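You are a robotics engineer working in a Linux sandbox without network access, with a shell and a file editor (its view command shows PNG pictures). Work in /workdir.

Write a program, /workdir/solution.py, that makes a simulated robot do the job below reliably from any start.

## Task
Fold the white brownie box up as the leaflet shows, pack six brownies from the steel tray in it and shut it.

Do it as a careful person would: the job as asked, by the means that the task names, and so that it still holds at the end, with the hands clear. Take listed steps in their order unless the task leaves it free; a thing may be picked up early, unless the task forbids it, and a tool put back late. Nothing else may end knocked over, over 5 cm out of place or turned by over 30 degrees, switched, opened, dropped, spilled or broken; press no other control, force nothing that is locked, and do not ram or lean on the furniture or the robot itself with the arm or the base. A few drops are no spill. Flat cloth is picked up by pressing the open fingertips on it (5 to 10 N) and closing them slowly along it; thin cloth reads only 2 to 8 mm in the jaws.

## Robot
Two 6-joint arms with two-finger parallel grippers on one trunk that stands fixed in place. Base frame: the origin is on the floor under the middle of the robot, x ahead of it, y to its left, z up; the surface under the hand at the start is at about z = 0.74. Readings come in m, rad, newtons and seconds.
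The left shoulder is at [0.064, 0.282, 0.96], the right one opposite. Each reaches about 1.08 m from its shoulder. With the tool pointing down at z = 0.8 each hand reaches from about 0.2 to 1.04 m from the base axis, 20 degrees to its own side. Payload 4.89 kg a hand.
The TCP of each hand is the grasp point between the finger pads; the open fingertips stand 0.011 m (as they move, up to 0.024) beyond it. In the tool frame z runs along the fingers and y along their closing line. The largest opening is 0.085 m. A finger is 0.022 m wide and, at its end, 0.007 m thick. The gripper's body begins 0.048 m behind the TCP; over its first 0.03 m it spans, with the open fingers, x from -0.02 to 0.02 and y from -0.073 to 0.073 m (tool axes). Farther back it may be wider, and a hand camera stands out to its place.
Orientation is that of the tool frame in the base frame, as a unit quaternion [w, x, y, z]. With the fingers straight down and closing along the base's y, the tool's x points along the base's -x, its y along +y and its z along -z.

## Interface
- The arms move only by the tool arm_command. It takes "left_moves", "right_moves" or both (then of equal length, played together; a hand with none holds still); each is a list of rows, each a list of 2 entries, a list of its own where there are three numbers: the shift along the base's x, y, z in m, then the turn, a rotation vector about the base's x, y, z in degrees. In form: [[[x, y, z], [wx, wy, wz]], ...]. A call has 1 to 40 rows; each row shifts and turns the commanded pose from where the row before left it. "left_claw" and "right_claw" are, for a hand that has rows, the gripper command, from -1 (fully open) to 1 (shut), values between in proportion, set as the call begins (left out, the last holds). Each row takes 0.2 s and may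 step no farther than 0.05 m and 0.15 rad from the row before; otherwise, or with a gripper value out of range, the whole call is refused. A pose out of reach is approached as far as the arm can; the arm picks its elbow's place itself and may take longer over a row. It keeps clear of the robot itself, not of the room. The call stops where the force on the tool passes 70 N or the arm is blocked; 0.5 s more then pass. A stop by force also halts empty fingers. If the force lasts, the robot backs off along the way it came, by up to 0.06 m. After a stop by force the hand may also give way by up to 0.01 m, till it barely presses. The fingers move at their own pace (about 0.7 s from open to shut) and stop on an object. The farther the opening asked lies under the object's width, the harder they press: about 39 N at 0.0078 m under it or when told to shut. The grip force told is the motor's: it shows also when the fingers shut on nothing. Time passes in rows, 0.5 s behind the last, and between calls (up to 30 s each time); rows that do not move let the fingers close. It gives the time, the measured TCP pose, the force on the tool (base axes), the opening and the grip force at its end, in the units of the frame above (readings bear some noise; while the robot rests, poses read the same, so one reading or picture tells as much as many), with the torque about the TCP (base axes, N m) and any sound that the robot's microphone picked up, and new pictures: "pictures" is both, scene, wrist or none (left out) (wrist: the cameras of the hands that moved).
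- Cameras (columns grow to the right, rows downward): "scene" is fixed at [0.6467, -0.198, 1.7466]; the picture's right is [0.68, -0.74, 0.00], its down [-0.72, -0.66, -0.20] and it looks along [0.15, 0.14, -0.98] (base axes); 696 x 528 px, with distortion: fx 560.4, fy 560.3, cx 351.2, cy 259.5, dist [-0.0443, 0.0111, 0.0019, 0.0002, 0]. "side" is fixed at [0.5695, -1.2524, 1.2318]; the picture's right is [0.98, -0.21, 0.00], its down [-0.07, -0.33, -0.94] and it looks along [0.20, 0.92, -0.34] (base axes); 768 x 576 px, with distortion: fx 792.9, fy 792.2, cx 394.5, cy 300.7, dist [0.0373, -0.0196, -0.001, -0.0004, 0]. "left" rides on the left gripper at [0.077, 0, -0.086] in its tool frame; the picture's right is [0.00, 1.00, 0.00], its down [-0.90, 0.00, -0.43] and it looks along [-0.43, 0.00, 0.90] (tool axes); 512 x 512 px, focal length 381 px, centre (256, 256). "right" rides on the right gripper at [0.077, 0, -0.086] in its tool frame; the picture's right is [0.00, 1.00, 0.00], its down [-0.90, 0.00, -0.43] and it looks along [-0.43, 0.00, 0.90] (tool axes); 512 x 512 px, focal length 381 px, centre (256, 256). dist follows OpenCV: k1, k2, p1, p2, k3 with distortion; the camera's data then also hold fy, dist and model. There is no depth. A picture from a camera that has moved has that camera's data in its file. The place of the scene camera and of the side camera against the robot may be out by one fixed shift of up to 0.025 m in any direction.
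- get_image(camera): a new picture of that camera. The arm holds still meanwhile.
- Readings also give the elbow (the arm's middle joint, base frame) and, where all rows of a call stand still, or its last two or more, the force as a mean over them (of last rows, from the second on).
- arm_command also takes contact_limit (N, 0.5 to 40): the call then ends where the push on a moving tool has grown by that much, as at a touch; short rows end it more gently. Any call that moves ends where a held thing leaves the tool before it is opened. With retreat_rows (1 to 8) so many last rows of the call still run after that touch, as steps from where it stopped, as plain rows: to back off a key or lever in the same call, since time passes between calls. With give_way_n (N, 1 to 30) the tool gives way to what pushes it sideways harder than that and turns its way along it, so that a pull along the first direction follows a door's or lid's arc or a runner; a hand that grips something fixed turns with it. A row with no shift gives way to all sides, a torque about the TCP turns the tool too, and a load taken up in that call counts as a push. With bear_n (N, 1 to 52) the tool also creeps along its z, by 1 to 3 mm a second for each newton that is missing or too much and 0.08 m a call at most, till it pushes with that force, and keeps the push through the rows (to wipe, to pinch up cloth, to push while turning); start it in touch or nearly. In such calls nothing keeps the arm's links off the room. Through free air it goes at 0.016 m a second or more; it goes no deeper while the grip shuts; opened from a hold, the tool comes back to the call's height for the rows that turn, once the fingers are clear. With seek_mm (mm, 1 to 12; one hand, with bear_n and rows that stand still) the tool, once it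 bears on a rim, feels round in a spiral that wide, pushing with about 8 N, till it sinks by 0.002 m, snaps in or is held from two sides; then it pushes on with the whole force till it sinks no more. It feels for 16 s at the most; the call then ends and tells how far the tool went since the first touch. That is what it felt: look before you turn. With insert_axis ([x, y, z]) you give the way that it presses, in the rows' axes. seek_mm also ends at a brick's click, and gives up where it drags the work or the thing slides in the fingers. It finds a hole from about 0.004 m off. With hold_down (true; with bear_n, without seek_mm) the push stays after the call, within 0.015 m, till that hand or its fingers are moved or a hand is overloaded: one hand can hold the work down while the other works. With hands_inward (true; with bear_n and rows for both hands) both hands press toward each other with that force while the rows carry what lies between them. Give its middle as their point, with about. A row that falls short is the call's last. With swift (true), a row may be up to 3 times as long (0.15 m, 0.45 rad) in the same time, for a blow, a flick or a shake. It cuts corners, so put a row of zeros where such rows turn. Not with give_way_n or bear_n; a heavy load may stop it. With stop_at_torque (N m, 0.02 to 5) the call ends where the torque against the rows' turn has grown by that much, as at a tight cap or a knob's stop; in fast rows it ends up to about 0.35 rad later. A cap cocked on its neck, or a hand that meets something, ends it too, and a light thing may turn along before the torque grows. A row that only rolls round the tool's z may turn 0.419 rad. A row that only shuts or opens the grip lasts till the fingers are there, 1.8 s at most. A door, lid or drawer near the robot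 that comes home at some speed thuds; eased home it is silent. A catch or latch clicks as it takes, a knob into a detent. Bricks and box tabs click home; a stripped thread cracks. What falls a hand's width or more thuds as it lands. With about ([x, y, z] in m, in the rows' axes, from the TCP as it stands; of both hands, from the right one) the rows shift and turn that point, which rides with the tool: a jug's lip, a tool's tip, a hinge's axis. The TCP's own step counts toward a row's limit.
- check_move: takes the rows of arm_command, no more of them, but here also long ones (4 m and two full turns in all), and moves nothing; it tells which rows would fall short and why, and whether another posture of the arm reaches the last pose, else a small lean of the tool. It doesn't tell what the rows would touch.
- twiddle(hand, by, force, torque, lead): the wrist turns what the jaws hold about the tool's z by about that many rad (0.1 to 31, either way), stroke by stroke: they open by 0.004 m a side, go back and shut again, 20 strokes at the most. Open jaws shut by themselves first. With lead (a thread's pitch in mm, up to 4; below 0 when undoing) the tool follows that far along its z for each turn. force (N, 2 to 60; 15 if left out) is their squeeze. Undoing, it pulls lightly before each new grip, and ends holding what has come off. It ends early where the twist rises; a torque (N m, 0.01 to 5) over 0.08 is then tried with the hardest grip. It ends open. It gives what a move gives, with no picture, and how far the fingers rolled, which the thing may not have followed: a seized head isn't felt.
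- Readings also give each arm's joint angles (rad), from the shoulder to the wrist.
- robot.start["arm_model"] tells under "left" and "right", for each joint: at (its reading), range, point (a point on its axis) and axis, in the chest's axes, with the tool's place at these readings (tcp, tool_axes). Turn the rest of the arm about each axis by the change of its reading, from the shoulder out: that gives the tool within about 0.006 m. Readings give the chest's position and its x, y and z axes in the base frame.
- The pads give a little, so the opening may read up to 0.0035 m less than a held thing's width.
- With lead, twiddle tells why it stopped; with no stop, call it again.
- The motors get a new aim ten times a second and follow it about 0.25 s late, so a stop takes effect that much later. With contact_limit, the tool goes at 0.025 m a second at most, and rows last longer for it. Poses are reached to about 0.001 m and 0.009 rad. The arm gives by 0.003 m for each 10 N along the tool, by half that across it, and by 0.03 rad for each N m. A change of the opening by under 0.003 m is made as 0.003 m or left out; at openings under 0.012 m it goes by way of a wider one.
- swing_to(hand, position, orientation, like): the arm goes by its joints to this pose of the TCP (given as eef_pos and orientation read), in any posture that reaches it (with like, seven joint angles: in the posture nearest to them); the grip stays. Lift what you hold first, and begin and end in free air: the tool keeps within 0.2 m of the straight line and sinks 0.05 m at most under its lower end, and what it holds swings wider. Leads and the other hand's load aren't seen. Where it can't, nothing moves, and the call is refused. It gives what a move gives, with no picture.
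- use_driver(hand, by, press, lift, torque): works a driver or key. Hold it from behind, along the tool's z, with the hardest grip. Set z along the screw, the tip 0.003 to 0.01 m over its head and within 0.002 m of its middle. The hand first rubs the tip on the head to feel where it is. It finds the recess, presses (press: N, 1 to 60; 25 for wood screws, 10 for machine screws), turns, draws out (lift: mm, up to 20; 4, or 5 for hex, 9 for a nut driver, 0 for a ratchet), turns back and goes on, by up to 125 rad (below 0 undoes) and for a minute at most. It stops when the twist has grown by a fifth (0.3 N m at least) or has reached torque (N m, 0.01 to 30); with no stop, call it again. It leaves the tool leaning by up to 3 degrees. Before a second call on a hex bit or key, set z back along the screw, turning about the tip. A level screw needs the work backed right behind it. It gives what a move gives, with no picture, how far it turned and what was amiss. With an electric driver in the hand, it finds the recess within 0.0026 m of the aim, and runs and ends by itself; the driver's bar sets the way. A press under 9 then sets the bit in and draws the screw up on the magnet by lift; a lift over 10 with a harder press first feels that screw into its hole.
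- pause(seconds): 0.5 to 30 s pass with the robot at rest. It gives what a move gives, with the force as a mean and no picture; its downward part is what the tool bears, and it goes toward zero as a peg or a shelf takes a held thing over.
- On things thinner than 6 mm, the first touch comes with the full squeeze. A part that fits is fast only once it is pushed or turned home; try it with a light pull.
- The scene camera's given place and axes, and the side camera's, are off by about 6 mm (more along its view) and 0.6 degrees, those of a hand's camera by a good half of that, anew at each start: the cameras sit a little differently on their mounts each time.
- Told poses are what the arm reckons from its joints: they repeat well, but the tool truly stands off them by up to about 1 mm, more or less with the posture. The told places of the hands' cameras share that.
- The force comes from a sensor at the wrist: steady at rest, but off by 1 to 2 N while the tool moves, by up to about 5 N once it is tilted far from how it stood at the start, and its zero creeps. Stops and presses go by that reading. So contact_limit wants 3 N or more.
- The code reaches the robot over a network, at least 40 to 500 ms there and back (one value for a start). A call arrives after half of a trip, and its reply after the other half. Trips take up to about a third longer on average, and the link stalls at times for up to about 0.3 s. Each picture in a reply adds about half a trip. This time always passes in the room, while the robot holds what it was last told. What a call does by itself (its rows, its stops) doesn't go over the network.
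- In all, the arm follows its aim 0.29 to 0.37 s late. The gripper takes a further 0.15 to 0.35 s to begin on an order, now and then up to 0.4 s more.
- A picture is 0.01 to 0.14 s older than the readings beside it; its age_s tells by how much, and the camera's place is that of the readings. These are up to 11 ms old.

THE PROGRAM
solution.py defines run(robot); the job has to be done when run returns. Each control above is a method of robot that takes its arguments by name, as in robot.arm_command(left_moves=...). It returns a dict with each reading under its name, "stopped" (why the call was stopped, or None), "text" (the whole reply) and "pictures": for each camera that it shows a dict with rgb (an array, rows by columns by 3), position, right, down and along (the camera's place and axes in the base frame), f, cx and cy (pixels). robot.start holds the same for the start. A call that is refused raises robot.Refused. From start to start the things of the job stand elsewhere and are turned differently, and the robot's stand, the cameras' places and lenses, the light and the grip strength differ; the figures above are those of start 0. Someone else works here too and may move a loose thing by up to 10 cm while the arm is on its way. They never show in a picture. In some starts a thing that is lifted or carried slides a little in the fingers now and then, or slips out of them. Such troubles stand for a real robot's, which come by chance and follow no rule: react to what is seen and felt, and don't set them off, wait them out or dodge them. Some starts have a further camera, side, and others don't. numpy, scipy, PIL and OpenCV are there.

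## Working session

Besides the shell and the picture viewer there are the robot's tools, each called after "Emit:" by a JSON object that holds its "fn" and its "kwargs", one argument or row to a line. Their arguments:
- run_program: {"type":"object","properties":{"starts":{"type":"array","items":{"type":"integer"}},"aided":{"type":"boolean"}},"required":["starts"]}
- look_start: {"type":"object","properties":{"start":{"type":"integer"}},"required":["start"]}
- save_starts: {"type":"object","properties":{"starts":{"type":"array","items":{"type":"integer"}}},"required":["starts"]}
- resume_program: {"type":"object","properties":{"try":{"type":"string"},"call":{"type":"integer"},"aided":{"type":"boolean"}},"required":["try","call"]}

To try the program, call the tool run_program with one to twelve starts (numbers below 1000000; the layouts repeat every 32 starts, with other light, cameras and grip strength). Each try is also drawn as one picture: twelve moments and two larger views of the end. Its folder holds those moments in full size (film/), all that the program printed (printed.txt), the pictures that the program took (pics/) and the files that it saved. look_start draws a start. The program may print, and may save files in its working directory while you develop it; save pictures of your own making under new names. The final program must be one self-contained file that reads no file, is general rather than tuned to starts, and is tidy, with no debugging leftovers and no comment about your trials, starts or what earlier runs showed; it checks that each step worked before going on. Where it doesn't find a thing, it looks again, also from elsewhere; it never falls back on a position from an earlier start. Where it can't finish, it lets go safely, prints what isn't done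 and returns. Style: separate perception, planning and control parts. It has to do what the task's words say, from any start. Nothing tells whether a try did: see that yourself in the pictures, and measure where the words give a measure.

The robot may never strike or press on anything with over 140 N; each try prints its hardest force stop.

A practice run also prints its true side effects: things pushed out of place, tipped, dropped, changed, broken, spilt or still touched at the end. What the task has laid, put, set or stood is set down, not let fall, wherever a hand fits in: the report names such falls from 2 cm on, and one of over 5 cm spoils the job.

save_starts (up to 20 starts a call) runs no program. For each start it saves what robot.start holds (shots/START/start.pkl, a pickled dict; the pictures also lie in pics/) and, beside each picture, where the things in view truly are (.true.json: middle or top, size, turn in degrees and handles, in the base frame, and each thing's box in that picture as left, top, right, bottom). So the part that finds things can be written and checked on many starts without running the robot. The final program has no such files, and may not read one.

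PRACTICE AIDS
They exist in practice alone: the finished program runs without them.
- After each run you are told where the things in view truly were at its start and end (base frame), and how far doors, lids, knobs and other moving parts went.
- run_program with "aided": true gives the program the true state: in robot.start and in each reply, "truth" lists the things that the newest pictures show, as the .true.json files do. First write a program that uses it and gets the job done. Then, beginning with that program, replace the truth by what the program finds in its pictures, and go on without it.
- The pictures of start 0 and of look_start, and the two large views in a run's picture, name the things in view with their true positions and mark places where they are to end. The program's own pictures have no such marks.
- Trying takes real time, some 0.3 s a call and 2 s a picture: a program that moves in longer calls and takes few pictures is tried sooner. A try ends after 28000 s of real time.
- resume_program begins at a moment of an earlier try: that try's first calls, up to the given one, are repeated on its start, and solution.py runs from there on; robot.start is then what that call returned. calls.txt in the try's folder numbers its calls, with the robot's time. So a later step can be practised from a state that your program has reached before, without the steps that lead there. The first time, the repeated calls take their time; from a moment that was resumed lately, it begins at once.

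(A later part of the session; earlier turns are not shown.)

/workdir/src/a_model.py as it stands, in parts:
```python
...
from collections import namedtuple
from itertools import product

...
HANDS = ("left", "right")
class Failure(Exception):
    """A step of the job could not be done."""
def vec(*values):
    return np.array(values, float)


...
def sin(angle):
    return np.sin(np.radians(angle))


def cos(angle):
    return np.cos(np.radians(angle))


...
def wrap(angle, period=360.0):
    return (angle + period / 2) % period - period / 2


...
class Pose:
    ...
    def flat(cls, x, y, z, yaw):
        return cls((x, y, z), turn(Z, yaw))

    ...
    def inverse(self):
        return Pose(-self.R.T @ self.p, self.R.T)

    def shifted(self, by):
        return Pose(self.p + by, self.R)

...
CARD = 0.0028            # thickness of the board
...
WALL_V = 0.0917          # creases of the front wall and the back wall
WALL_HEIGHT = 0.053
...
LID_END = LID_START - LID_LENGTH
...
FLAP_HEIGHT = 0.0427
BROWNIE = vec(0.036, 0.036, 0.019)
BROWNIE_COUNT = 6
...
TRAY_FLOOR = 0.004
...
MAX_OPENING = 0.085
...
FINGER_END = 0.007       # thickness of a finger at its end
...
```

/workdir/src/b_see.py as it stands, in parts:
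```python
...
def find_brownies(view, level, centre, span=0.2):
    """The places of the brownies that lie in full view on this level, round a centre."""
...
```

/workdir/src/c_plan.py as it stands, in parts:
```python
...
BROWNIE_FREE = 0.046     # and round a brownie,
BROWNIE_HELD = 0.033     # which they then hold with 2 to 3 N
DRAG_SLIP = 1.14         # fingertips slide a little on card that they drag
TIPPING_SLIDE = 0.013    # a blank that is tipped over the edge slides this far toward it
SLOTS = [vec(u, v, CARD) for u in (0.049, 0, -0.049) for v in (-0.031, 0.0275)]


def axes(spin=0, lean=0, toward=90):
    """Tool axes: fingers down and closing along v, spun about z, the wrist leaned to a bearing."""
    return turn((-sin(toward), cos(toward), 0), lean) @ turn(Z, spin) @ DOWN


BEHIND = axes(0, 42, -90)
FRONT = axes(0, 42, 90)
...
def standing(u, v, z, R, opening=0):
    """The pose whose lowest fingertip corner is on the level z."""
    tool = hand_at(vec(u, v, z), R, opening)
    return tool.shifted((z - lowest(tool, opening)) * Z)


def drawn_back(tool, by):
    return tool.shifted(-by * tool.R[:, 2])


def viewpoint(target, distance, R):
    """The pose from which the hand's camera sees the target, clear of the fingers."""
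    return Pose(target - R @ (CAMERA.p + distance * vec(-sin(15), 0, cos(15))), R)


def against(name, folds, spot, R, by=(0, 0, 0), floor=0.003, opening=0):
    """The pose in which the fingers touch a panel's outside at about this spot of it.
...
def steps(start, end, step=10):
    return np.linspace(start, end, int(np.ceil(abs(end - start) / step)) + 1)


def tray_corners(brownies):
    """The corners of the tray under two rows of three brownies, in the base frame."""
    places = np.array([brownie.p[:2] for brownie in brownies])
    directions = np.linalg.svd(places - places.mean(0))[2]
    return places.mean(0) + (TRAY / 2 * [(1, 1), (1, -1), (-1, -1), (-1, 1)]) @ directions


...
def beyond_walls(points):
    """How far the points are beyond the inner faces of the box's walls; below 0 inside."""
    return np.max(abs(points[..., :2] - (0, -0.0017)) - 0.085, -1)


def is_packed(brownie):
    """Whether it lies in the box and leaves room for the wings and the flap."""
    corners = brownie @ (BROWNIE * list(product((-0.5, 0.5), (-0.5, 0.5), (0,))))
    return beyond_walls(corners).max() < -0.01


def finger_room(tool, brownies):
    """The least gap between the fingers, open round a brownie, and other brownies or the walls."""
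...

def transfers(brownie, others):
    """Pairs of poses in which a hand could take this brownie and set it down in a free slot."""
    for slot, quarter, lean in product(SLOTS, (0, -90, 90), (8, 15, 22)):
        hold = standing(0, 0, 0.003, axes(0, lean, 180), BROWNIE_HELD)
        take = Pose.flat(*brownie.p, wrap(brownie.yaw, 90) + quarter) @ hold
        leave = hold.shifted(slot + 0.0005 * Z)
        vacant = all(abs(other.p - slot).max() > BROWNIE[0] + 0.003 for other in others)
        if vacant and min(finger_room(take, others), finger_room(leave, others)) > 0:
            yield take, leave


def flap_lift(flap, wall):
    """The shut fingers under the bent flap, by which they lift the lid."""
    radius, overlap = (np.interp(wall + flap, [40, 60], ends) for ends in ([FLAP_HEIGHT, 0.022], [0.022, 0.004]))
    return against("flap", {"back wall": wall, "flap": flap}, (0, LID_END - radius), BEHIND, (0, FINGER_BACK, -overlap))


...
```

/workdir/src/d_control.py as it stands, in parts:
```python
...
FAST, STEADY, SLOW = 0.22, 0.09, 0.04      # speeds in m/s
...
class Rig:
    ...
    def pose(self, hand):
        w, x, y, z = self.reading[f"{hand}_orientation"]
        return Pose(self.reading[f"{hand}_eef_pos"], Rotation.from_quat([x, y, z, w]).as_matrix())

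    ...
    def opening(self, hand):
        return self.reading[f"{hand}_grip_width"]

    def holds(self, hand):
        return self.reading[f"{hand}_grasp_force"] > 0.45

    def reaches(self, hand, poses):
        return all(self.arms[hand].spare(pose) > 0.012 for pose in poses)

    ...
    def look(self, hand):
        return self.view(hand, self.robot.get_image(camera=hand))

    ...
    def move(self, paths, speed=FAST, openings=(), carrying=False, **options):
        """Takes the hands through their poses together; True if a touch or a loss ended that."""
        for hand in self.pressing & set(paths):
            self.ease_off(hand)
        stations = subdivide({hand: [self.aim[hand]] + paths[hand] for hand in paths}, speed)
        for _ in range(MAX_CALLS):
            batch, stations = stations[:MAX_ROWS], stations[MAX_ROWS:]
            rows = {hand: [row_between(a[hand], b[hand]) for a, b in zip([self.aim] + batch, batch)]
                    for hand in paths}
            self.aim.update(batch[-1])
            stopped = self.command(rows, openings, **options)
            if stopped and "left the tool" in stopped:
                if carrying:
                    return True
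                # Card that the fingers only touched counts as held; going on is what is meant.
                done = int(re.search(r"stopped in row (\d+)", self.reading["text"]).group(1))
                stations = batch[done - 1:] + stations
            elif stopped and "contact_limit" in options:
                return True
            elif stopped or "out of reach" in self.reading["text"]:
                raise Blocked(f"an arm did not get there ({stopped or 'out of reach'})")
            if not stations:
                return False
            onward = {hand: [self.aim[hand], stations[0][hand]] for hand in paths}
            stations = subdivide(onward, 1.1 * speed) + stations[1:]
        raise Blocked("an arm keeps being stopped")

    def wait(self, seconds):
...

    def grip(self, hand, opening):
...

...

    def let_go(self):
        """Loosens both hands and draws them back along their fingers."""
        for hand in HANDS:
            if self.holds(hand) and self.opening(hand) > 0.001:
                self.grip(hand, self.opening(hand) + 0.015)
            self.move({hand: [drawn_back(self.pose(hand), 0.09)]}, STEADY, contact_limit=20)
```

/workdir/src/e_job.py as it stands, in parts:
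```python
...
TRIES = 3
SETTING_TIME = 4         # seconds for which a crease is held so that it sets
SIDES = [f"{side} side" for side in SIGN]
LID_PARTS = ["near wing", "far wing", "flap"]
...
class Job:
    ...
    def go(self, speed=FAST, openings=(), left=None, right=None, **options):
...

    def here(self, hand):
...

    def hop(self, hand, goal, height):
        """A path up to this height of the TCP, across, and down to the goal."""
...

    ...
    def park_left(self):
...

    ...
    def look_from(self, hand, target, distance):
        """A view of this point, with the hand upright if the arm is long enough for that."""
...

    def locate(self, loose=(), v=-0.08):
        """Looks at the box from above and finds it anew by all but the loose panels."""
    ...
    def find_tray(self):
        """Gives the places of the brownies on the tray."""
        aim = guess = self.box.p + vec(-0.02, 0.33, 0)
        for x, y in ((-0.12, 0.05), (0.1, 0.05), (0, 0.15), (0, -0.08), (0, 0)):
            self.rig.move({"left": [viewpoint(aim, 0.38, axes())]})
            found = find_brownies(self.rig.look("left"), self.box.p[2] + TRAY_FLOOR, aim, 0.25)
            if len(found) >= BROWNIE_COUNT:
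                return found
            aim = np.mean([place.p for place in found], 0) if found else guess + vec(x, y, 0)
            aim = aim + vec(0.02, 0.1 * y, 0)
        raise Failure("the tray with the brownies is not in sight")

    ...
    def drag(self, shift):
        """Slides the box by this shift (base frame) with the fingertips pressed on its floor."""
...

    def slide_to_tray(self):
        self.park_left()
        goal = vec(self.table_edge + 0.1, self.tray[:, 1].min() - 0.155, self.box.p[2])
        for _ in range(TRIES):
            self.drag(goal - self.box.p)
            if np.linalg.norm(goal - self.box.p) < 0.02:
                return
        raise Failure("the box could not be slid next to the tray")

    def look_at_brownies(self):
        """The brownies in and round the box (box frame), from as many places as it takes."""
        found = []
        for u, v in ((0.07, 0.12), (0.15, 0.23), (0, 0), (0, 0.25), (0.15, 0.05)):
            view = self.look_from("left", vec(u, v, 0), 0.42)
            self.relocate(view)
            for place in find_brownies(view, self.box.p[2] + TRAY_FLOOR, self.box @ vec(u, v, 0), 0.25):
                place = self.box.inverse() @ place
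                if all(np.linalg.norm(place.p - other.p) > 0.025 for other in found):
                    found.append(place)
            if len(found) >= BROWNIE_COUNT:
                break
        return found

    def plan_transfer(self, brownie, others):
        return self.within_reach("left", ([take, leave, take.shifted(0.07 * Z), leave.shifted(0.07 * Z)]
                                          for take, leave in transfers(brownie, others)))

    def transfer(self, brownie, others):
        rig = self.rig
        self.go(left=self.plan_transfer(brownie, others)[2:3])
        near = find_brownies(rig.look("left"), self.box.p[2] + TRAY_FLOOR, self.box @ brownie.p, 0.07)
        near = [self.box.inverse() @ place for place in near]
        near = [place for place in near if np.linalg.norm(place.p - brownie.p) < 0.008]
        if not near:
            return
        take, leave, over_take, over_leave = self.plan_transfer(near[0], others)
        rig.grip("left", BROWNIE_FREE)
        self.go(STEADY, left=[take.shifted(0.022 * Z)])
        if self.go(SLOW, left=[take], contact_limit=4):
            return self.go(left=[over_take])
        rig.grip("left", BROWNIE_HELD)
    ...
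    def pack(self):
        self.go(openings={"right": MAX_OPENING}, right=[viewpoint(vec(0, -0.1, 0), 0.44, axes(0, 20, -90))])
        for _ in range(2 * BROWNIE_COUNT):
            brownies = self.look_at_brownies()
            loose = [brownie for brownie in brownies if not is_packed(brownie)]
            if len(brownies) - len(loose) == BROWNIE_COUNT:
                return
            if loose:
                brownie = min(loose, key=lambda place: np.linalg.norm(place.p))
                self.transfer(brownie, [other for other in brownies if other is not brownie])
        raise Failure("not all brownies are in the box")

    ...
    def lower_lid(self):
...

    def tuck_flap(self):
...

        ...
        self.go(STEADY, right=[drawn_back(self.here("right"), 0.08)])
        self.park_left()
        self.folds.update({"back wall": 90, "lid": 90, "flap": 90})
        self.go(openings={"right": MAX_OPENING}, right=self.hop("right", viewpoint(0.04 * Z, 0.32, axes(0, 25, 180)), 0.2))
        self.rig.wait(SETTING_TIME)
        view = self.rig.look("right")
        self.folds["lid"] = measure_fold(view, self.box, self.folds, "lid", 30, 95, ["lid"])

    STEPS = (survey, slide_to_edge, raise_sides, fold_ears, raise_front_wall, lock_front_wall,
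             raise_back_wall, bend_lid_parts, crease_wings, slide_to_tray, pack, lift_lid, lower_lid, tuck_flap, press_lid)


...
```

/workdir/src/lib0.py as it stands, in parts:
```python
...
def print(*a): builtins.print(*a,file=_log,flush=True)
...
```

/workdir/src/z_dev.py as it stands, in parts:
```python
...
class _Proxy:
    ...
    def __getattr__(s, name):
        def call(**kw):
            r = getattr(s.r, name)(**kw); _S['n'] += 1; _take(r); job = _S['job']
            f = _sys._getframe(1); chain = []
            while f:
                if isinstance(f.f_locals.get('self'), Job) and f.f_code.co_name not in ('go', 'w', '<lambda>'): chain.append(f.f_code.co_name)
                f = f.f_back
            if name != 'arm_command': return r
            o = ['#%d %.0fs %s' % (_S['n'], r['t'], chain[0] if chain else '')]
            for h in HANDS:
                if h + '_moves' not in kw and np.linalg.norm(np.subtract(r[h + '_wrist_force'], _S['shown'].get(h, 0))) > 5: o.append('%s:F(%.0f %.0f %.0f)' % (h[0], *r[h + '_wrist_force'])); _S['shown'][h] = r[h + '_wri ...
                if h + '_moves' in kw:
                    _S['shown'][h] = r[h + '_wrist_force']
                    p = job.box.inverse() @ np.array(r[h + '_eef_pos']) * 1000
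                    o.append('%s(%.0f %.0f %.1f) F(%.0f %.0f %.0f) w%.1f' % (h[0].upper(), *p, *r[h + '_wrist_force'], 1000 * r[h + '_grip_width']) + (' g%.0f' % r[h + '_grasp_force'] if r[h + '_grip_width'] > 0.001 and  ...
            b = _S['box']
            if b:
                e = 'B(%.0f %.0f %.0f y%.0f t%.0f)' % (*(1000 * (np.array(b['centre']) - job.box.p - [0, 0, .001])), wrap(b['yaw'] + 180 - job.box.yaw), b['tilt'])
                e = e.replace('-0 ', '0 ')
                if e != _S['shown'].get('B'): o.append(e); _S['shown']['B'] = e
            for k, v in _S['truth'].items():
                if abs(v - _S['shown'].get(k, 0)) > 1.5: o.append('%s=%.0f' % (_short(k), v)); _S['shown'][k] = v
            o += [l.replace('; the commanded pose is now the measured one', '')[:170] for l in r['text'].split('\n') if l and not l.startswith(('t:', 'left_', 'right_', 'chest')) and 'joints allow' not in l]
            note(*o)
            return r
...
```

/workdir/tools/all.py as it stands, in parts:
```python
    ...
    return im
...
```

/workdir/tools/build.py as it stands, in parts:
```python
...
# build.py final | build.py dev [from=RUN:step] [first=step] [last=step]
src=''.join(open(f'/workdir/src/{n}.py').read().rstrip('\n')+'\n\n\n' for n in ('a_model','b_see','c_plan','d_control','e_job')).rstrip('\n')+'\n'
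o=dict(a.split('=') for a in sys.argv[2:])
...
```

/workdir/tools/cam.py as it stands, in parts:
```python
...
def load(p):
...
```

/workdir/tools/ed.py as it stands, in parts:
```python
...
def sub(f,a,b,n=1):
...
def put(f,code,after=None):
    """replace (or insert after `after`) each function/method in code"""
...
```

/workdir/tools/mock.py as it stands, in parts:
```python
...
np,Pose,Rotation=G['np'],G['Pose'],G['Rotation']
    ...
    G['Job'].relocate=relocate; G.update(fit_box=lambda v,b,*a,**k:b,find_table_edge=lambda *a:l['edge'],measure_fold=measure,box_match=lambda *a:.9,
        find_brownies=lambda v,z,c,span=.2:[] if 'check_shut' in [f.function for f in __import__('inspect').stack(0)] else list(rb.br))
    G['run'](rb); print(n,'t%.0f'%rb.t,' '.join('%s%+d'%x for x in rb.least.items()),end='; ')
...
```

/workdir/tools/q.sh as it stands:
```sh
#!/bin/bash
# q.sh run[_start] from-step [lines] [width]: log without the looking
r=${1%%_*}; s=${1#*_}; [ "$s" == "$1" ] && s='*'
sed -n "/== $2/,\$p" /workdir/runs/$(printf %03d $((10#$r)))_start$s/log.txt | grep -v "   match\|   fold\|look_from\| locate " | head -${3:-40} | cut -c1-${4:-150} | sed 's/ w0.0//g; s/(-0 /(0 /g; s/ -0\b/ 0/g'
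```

Emit:
{"fn": "resume_program", "kwargs": {
  "try": "044_start3",
  "call": 217,
  "aided": true
}}

```text
start 3: the program ran to its end; ended at 609 s after 83 calls; force stops 0; side effects: none; picture: runs/046_start3/film.png
truly, at the start (base frame, m): white brownie box middle [0.819, -0.061, 0.741], turned 172.0 degrees; brownie middle [0.91, 0.233, 0.753], turned -93.0 degrees; white brownie box inside top [0.818, -0.063, 0.743], turned 172.0 degrees; brownie middle [0.977, 0.226, 0.753], turned -96.0 degrees; brownie middle [0.842, 0.241, 0.753], turned -99.0 degrees; brownie middle [0.836, 0.181, 0.753], turned -96.0 degrees; brownie middle [0.903, 0.174, 0.753], turned -99.0 degrees; brownie middle [0.971, 0.166, 0.753], turned -93.0 degrees; white brownie box right lid wing middle [0.686, -0.28, 0.741], turned to 0.0 degrees (shut 90.0, open 0.0); white brownie box right back ear middle [0.691, -0.163, 0.741], turned to 0.0 degrees (shut 90.0, open 0.0); white brownie box lid middle [0.788, -0.291, 0.741], turned to 0.0 degrees (shut 90.0, open 0.0); white brownie box back wall middle [0.803, -0.179, 0.741], turned to -0.0 degrees (shut 90.0, open 0.0); white brownie box right side middle [0.707, -0.046, 0.741], turned to -0.0 degrees (shut 90.0, open 0.0); white brownie box lid flap middle [0.774, -0.398, 0.741], turned to 0.0 degrees (shut 90.0, open 0.0); white brownie box left lid wing middle [0.889, -0.308, 0.741], turned to 0.0 degrees (shut 90.0, open 0.0); white brownie box left back ear middle [0.915, -0.193, 0.741], turned to 0.0 degrees (shut 90.0, open 0.0)
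truly, at the end (base frame, m): white brownie box middle [0.794, -0.028, 0.741], turned -178.0 degrees; brownie middle [0.91, 0.23, 0.753], turned -93.0 degrees; white brownie box inside top [0.794, -0.03, 0.743], turned -178.0 degrees; brownie middle [0.977, 0.221, 0.753], turned -96.0 degrees; brownie middle [0.842, 0.237, 0.753], turned -99.0 degrees; brownie middle [0.835, 0.177, 0.753], turned -96.0 degrees; brownie middle [0.903, 0.169, 0.753], turned -99.0 degrees; brownie middle [0.971, 0.163, 0.753], turned -93.0 degrees; white brownie box wall top middle [0.791, 0.061, 0.794], turned to 94.8 degrees (shut 90.0, open 0.0); white brownie box left front ear middle [0.848, 0.063, 0.768], turned to 89.6 degrees (shut 90.0, open 0.0); white brownie box front wall middle [0.79, 0.064, 0.768], turned to 89.5 degrees (shut 90.0, open 0.0); white brownie box inner wall middle [0.791, 0.057, 0.768], turned to 84.4 degrees (shut 90.0, open 0.0); white brownie box right lid wing middle [0.722, -0.266, 0.764], turned to 90.7 degrees (shut 90.0, open 0.0); white brownie box lid middle [0.804, -0.259, 0.743], turned to -2.4 degrees (shut 90.0, open 0.0); white brownie box left lid wing middle [0.885, -0.259, 0.764], turned to 91.0 degrees (shut 90.0, open 0.0); white brownie box right back ear middle [0.74, -0.114, 0.768], turned to 98.0 degrees (shut 90.0, open 0.0)
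truly, parts that move: white brownie box right lid wing turns from 90 (shut) to 0 (open) degrees: 0 at the start, 0 to 90.7 on the way, 90.7 at the end; white brownie box right back ear turns from 90 (shut) to 0 (open) degrees: 0 at the start, 0 to 98 on the way, 98 at the end; white brownie box lid turns from 90 (shut) to 0 (open) degrees: 0 at the start, -2.4 to 0 on the way, -2.4 at the end; white brownie box back wall turns from 90 (shut) to 0 (open) degrees: -0 at the start, -0 to -0 on the way, -0 at the end; white brownie box right side turns from 90 (shut) to 0 (open) degrees: -0 at the start, -0 to 90.2 on the way, 90.2 at the end; white brownie box lid flap turns from 90 (shut) to 0 (open) degrees: 0 at the start, 0 to 0 on the way, 0 at the end; white brownie box left lid wing turns from 90 (shut) to 0 (open) degrees: 0 at the start, 0 to 91 on the way, 91 at the end; white brownie box left back ear turns from 90 (shut) to 0 (open) degrees: 0 at the start, 0 to 86.7 on the way, 86.7 at the end
```

```bash
cd /workdir && grep -v "^#\|match" runs/046*/log.txt | cut -c1-200
```

```text
== trial after call 217 real 0
[0.8351 0.1786 0.744 ]
32 28.4/14.6 32.8/0.9 32.8/1.0 32.8/1.2
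32 32.4/1.3 32.4/0.9 32.4/0.6 32.4/1.3
[0.9021 0.1706 0.744 ]
31 32.4/2.7 32.4/2.2 32.4/2.5 32.4/2.5
31 32.4/2.1 32.4/2.1 32.4/2.3 32.4/2.2
[0.9691 0.1636 0.744 ]
30 31.6/3.7 31.6/3.7 31.6/3.9 31.6/3.4
30 31.2/4.2 31.2/4.8 31.2/4.5 31.2/4.6
[0.8411 0.2376 0.744 ]
29 30.8/4.2 30.8/4.5 30.8/4.9 30.8/4.3
29 30.8/4.3 30.8/4.2 30.8/4.6 30.8/5.0
[0.9091 0.2306 0.744 ]
27 29.2/7.6 29.2/6.7 29.2/7.6 29.2/7.1
27 29.6/7.1 29.6/6.7 29.6/6.8 29.6/6.7
[0.9751 0.2226 0.744 ]
24 27.6/10.4 27.6/10.5 27.6/11.2 27.6/10.5
24 27.2/10.5 27.2/10.2 27.2/10.6 27.2/9.5
== end after call 240
real 150 {'nlw': 91, 'nbe': 98, 'lid': -2, 'bw': 2, 'ns': 90, 'lf': 54, 'flw': 91, 'fbe': 87, 'nfe': 90, 'fs': 90, 'fw': 90, 'wt': 95, 'iw': 84, 'ffe': 90}
```

```bash
cd /workdir && ls runs/037_start19/v*.pkl; tools/q.sh 37 lift_lid 60 190; python3 tools/show.py 37 512 $(ls runs/037_start19/v*.pkl | tail -1 | sed 's/.*v\([0-9]*\).pkl/\1/'){r,}; python3 - <<'E'
import glob,json,collections
c=collections.Counter()
for f in glob.glob('/workdir/shots/*/pics/*scene*.true.json'):
    d=json.load(open(f)); d=d if isinstance(d,list) else d.get('things',d)
    for x in d:
        if x['name'] in('brownie','steel tray','white brownie box'): c[x['name'],tuple(x['size'])]+=1
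print(c)
E
```

```text
runs/037_start19/v328.pkl
runs/037_start19/v330.pkl
runs/037_start19/v341.pkl
== lift_lid after call 341 real 142
#342 545s lift_lid L(0 129 44.7) F(0 -3 -2) R(0 -385 40.6) F(1 0 -1)
#343 553s lift_lid L(0 114 44.6) F(0 -2 -2) R(-1 -51 246.1) F(0 0 1) B(0 1 0 y-1 t0) lid=14 lf=61
#345 560s lift_lid R(1 -344 74.2) F(0 1 -1) lid=1 lf=55
#347 562s lift_lid R(0 -384 74.3) F(0 1 -1)
== lower_lid after call 347 real 178
#348 566s lower_lid R(0 -271 147.7) F(1 0 -1)
#349 570s lower_lid R(0 -117 86.3) F(1 -1 0) B(1 1 0 y0 t0) nbe=89 lid=31 bw=77 fbe=89
#350 571s lower_lid R(0 -113 85.1) F(0 0 0) bw=81
#351 572s lower_lid R(0 -108 87.3) F(1 -1 -1) bw=84
#352 573s lower_lid R(0 -102 87.4) F(0 -1 0) bw=88
#353 574s lower_lid R(0 -95 85.8) F(1 -3 0) B(0 2 0 y-1 t0) lid=42 bw=90
#355 575s lower_lid R(0 -94 85.3) F(0 0 0) w59.5 B(1 2 0 y0 t0)
#356 577s lower_lid R(0 -83 70.4) F(0 1 2) w60.5 g2 lid=63
== tuck_flap after call 357 real 211
#358 578s tuck_flap L(0 164 55.3) F(0 -3 -2)
#359 582s tuck_flap L(-1 102 149.1) F(0 -3 -2)
#360 583s tuck_flap L(0 105 127.8) F(0 -3 -1) lid=66 lf=62
#361 584s tuck_flap L(-1 101 122.7) F(0 -2 0) B(0 1 0 y0 t0) lid=70 lf=66 bw=87
#362 585s tuck_flap L(0 97 121.2) F(0 -1 -1) B(1 1 0 y-1 t0) lf=76
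#363 586s tuck_flap L(0 91 117.6) F(1 1 0) B(1 1 0 y0 t0) lid=72 lf=95 bw=85
#365 587s tuck_flap L(0 94 100.7) F(-1 0 0) R(0 -83 65.0) F(2 -4 2) w60.5 g2 B(1 1 0 y-1 t0) lid=77 lf=97
#366 588s tuck_flap L(0 98 89.4) F(1 0 0) R(0 -82 61.5) F(1 -2 0) w60.1 g1 B(0 2 0 y0 t0) lid=80 lf=95
#367 589s tuck_flap L(0 99 77.1) F(-2 2 0) R(0 -83 57.8) F(1 -3 2) w60.5 g2 B(1 1 0 y0 t0) lid=84 bw=87
#369 590s tuck_flap L(0 113 79.7) F(0 -3 -2) B(0 3 0 y0 t0) lf=92
== press_lid after call 370 real 241
#371 592s press_lid L(0 73 113.8) F(0 -2 -1)
#372 594s press_lid L(0 74 100.2) F(0 -2 0)
#373 595s press_lid L(0 73 89.4) F(0 -2 0) lid=88 lf=90
#374 596s press_lid L(0 74 83.1) F(0 -2 -1) lid=91
#375 596s press_lid L(0 73 79.3) F(0 -2 -1) lf=88
#376 597s press_lid L(0 74 77.1) F(0 -2 -1) lid=93
#377 599s press_lid R(0 -136 115.9) F(0 1 -1) w59.5
#378 601s press_lid L(0 74 179.4) F(0 -2 -1)
#381 608s press_lid L(0 73 279.5) F(0 -2 -2)
== end after call 382
real 267 {'nlw': 89, 'nbe': 90, 'lid': 93, 'lf': 87, 'bw': 88, 'ns': 90, 'flw': 90, 'fbe': 90, 'fs': 90, 'fw': 90, 'nfe': 90, 'wt': 95, 'iw': 85, 'ffe': 90}
Counter({('brownie', (0.036, 0.036, 0.019)): 192, ('white brownie box', (0.173, 0.183, 0.003)): 32, ('steel tray', (0.13, 0.22, 0.01)): 16})
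```

View /workdir/view/a.png

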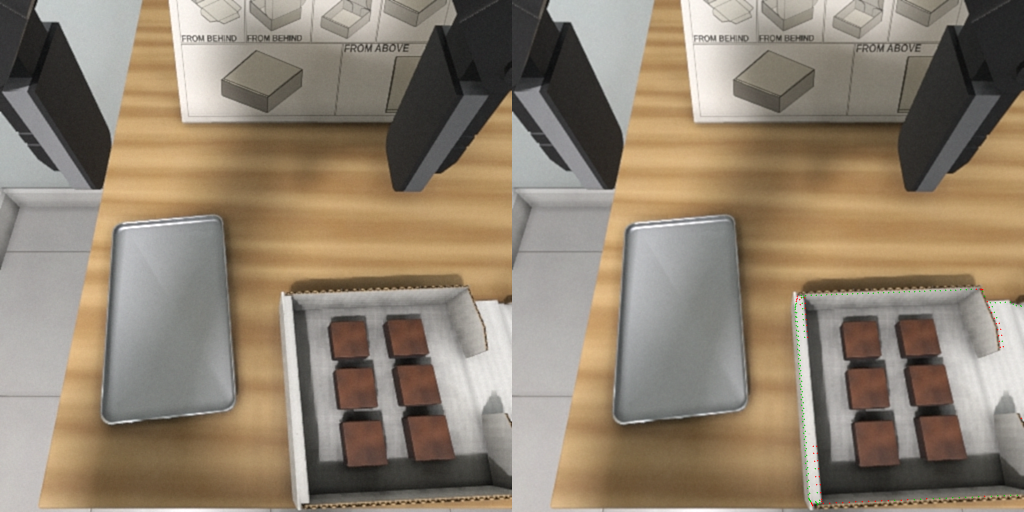

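```bash
cd /workdir && cat > /tmp/e.py <<'E'
exec(open('/workdir/tools/ed.py').read())
sub('c_plan','BROWNIE_HELD = 0.033     # which they then hold with 2 to 3 N','BROWNIE_HELD = 0.0307    # which they then hold with about 3 N')
sub('c_plan','''SLOTS = [vec(u, v, CARD) for u in (0.049, 0, -0.049) for v in (-0.031, 0.0275)]
''','''SLOTS = [vec(u, v, CARD) for u in (0.049, 0, -0.049) for v in (-0.031, 0.0275)]
SPARE_SLOTS = [vec(u, v, CARD) for u, v in product(np.linspace(0.052, -0.052, 14), repeat=2)]
''')
put('c_plan','''
def transfers(brownie, others):
    """Pairs of poses in which a hand could take this brownie and set it down in a free slot."""
    for lean in (8, 15, 22):
        hold = standing(0, 0, 0.003, axes(0, lean, 180), BROWNIE_HELD)
        takes = (Pose.flat(*brownie.p, wrap(brownie.yaw, 90) + spin) @ hold for spin in (0, -90, 90))
        leaves = (Pose.flat(*slot, spin).shifted(0.0005 * Z) @ hold
                  for spin in (0, -90) for slot in SLOTS + SPARE_SLOTS
                  if all(is_clear(slot, other) for other in others))
        leave = next((pose for pose in leaves if finger_room(pose, others) > 0), None)
        yield from ((take, leave) for take in takes if leave and finger_room(take, others) > 0)
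''')
put('c_plan','''
def is_clear(slot, brownie):
    """Whether another brownie fits in this slot beside it."""
    spread = BROWNIE[0] / 2 * (abs(cos(brownie.yaw)) + abs(sin(brownie.yaw)))
    return abs(brownie.p - slot).max() > BROWNIE[0] / 2 + spread + 0.002
''','is_packed')
sub('d_control','''                if carrying:
                    return True
''','''                if carrying and not all(map(self.holds, paths)):
                    return True
''')
put('e_job','''
    def slide_to_tray(self):
        self.park_left()
        self.tray = tray_corners(self.find_tray())
        goal = vec(self.table_edge + 0.1, self.tray[:, 1].min() - 0.155, self.box.p[2])
        for _ in range(TRIES):
            self.drag(goal - self.box.p)
            if np.linalg.norm(goal - self.box.p) < 0.02:
                return
        raise Failure("the box could not be slid next to the tray")

    def plan_transfer(self, brownie, others):
        """Where to take and leave a brownie, and the poses over these; None if there is no way."""
        for poses in transfers(brownie, others):
            poses += tuple(pose.shifted(CARRY_HEIGHT * Z) for pose in poses)
            if self.rig.reaches("left", [self.box @ pose for pose in poses]):
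                return poses
        return None

    def transfer(self, brownie, others):
        """Carries a brownie into the box, unless a close look shows that it has moved."""
        rig = self.rig
        self.go(left=[self.plan_transfer(brownie, others)[2]])
        near = find_brownies(rig.look("left"), self.box.p[2] + TRAY_FLOOR, self.box @ brownie.p, 0.07)
        near = [self.box.inverse() @ place for place in near]
        near = [place for place in near if np.linalg.norm(place.p - brownie.p) < 0.008]
        plan = near and self.plan_transfer(near[0], others)
        if not plan:
            return
        take, leave, over_take, over_leave = plan
        rig.grip("left", BROWNIE_FREE)
        self.go(STEADY, left=[take.shifted(0.022 * Z)])
        if not self.go(SLOW, left=[take], contact_limit=4):
            rig.grip("left", BROWNIE_HELD)
            gate = over_leave.shifted(vec(-leave.p[0], 0.06 - leave.p[1], 0))
            landing = [leave.shifted(height * Z) for height in (0.006, 0.002, 0)]
            for speed, path in ((STEADY, [over_take]), (FAST, [gate, over_leave]), (STEADY, landing)):
                if not rig.holds("left") or self.go(speed, left=path, carrying=True):
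                    break
            rig.grip("left", BROWNIE_FREE)
        self.go(left=self.hop("left", self.here("left"), 0.1)[:1])

    def pack(self):
        self.go(openings={"right": MAX_OPENING}, right=[viewpoint(vec(0, -0.1, 0), 0.44, axes(0, 20, -90))])
        for _ in range(2 * BROWNIE_COUNT):
            brownies = sorted(self.look_at_brownies(), key=lambda place: np.linalg.norm(place.p))
            for brownie in brownies:
                others = [other for other in brownies if other is not brownie]
                if not is_packed(brownie) and self.plan_transfer(brownie, others):
                    self.transfer(brownie, others)
                    break
            else:
                if sum(beyond_walls(brownie.p) < 0 for brownie in brownies) >= BROWNIE_COUNT:
                    return
        raise Failure("not all brownies are in the box")

    def brace(self):
        """Puts the left fingers before the front wall, so that the box can't be pushed away."""
        stop = against("front wall", self.folds, (0, WALL_V + 0.03), FRONT, (0, -FINGER_END, 0))
        behind = standing(0, LID_END - FLAP_HEIGHT - 0.02, 0.018, BEHIND)
        self.go(openings={"right": 0, "left": 0}, right=self.hop("right", behind, 0.3),
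                left=self.hop("left", stop.shifted(0.015 * V), 0.12))
        self.go(STEADY, left=[stop])

    def lift_lid(self):
        """Swings the lid up by its flap and back, after which it rests off the table."""
        lift = [flap_lift(self.folds["flap"], wall) for wall in steps(0, 102, 6)]
        self.go(STEADY, right=[lift[0].shifted(-0.02 * V)] + lift)
        self.go(STEADY, right=lift[:1:-1])
        self.go(STEADY, right=[self.here("right").shifted(-0.04 * V)])

    def press_lid(self):
        top = standing(0, 0.06, WALL_HEIGHT + CARD, FRONT)
        self.go(STEADY, left=self.hop("left", top.shifted(0.03 * Z), 0.13))
        self.go(SLOW, left=[top.shifted(-0.002 * Z)])
        self.rig.wait(SETTING_TIME)
        self.go(STEADY, right=[drawn_back(self.here("right"), 0.08)])

    def is_shut(self):
        self.park_left()
        self.go(right=self.hop("right", self.here("right"), 0.3)[:1])
        self.folds.update({"back wall": 90, "lid": 90, "near back ear": 90, "far back ear": 90})
        views = [self.look_from("right", vec(u, 0, 0), 0.42) for u in (0, 0.08)]
        self.go(right=[viewpoint(0.04 * Z, 0.36, axes(0, 25, 180))])
        views.append(self.rig.look("right"))
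        return True

    def shut(self):
        self.park_left()
        self.locate()
        for attempt in range(TRIES):
            try:
                self.brace()
                if not attempt:
                    self.lift_lid()
                self.lower_lid()
                self.tuck_flap()
                self.press_lid()
            except Blocked:
                self.rig.let_go()
            if self.is_shut():
                return
        raise Failure("the lid does not stay shut")
''')
s=open('/workdir/src/e_job.py').read()
s=s[:s.index('    STEPS = (')]+'''    STEPS = ((survey, "find the blank and the tray"),
             (slide_to_edge, "slide the blank to the table's edge"),
             (raise_sides, "raise the side walls"),
             (fold_ears, "fold the ears in"),
             (raise_front_wall, "roll the front wall over the ears"),
             (lock_front_wall, "lock the front wall"),
             (raise_back_wall, "raise the back wall"),
             (bend_lid_parts, "bend the lid's flap and wings"),
             (crease_wings, "stand the lid's wings up"),
             (slide_to_tray, "slide the box next to the tray"),
             (pack, "pack the six brownies"),
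             (shut, "shut the lid"))


def run(robot):
    job = Job(robot)
    for k, (step, _) in enumerate(Job.STEPS):
        try:
            step(job)
        except (Failure, robot.Refused) as trouble:
            job.rig.let_go()
            print(f"Stopped: {trouble}. Not done: {'; '.join(text for _, text in Job.STEPS[k:])}.")
            return
    print("The box is folded, packed with six brownies and shut.")
'''
s=s.replace('''SIDES = [f''','''CARRY_HEIGHT = 0.067     # lift that takes a brownie over the walls
SIDES = [f''')
open('/workdir/src/e_job.py','w').write(s)
put('d_control','''
    def let_go(self):
        """Loosens both hands and draws them back along their fingers, as far as they will go."""
        for hand in HANDS:
            with suppress(Blocked, self.robot.Refused):
                if self.holds(hand) and self.opening(hand) > 0.001:
                    self.grip(hand, self.opening(hand) + 0.015)
                self.move({hand: [drawn_back(self.pose(hand), 0.09)]}, STEADY, contact_limit=20)
''')
sub('a_model','from itertools','from contextlib import suppress\nfrom itertools')
sub('z_dev',"' g%.0f'","' g%.1f'")
sub('e_job','''        aim = guess = self.box.p + vec(-0.02, 0.33, 0)
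''','''        aim = guess = self.box.p + vec(-0.02, 0.33, 0)
        if self.tray is not None:
            aim = guess = vec(*self.tray.mean(0), self.box.p[2])
''')
E
python3 /tmp/e.py; sed -i 's/check_shut/is_shut/' tools/mock.py; python3 tools/build.py dev && time python3 tools/mock.py 3 8 1 21 26 30
```

```text
3 t520 ; 8 t526 ; 1 t524 ; 21 t521 ; 26 t526 ; 30 t521 l:find_tray+4; 

real	0m6.466s
user	0m5.752s
sys	0m0.790s
```

```bash
cd /workdir && cat > /tmp/e.py <<'E'
exec(open('/workdir/tools/ed.py').read())
sub('e_job','''            self.rig.move({"left": [viewpoint(aim, 0.38, axes())]})
            found = find_brownies(self.rig.look("left"), self.box.p[2] + TRAY_FLOOR, aim, 0.25)
''','''            view = self.look_from("left", self.box.inverse() @ aim, 0.38)
            found = find_brownies(view, self.box.p[2] + TRAY_FLOOR, aim, 0.25)
''')
E
python3 /tmp/e.py; python3 tools/build.py dev && python3 tools/mock.py $(seq 0 31)
```

```text
0 t512 ; 1 t524 ; 2 t522 ; 3 t520 ; 4 t524 ; 5 t520 ; 6 t523 ; 7 t525 ; 8 t526 ; 9 t522 ; 10 t522 ; 11 t522 ; 12 t523 ; 13 t526 ; 14 t520 ; 15 t524 ; 16 t522 ; 17 t520 ; 18 t520 ; 19 t527 ; 20 t524 ; 21 t521 ; 22 t526 ; 23 t521 ; 24 t522 ; 25 t526 ; 26 t526 ; 27 t521 ; 28 t521 ; 29 t519 ; 30 t521 ; 31 t518 ; 
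```

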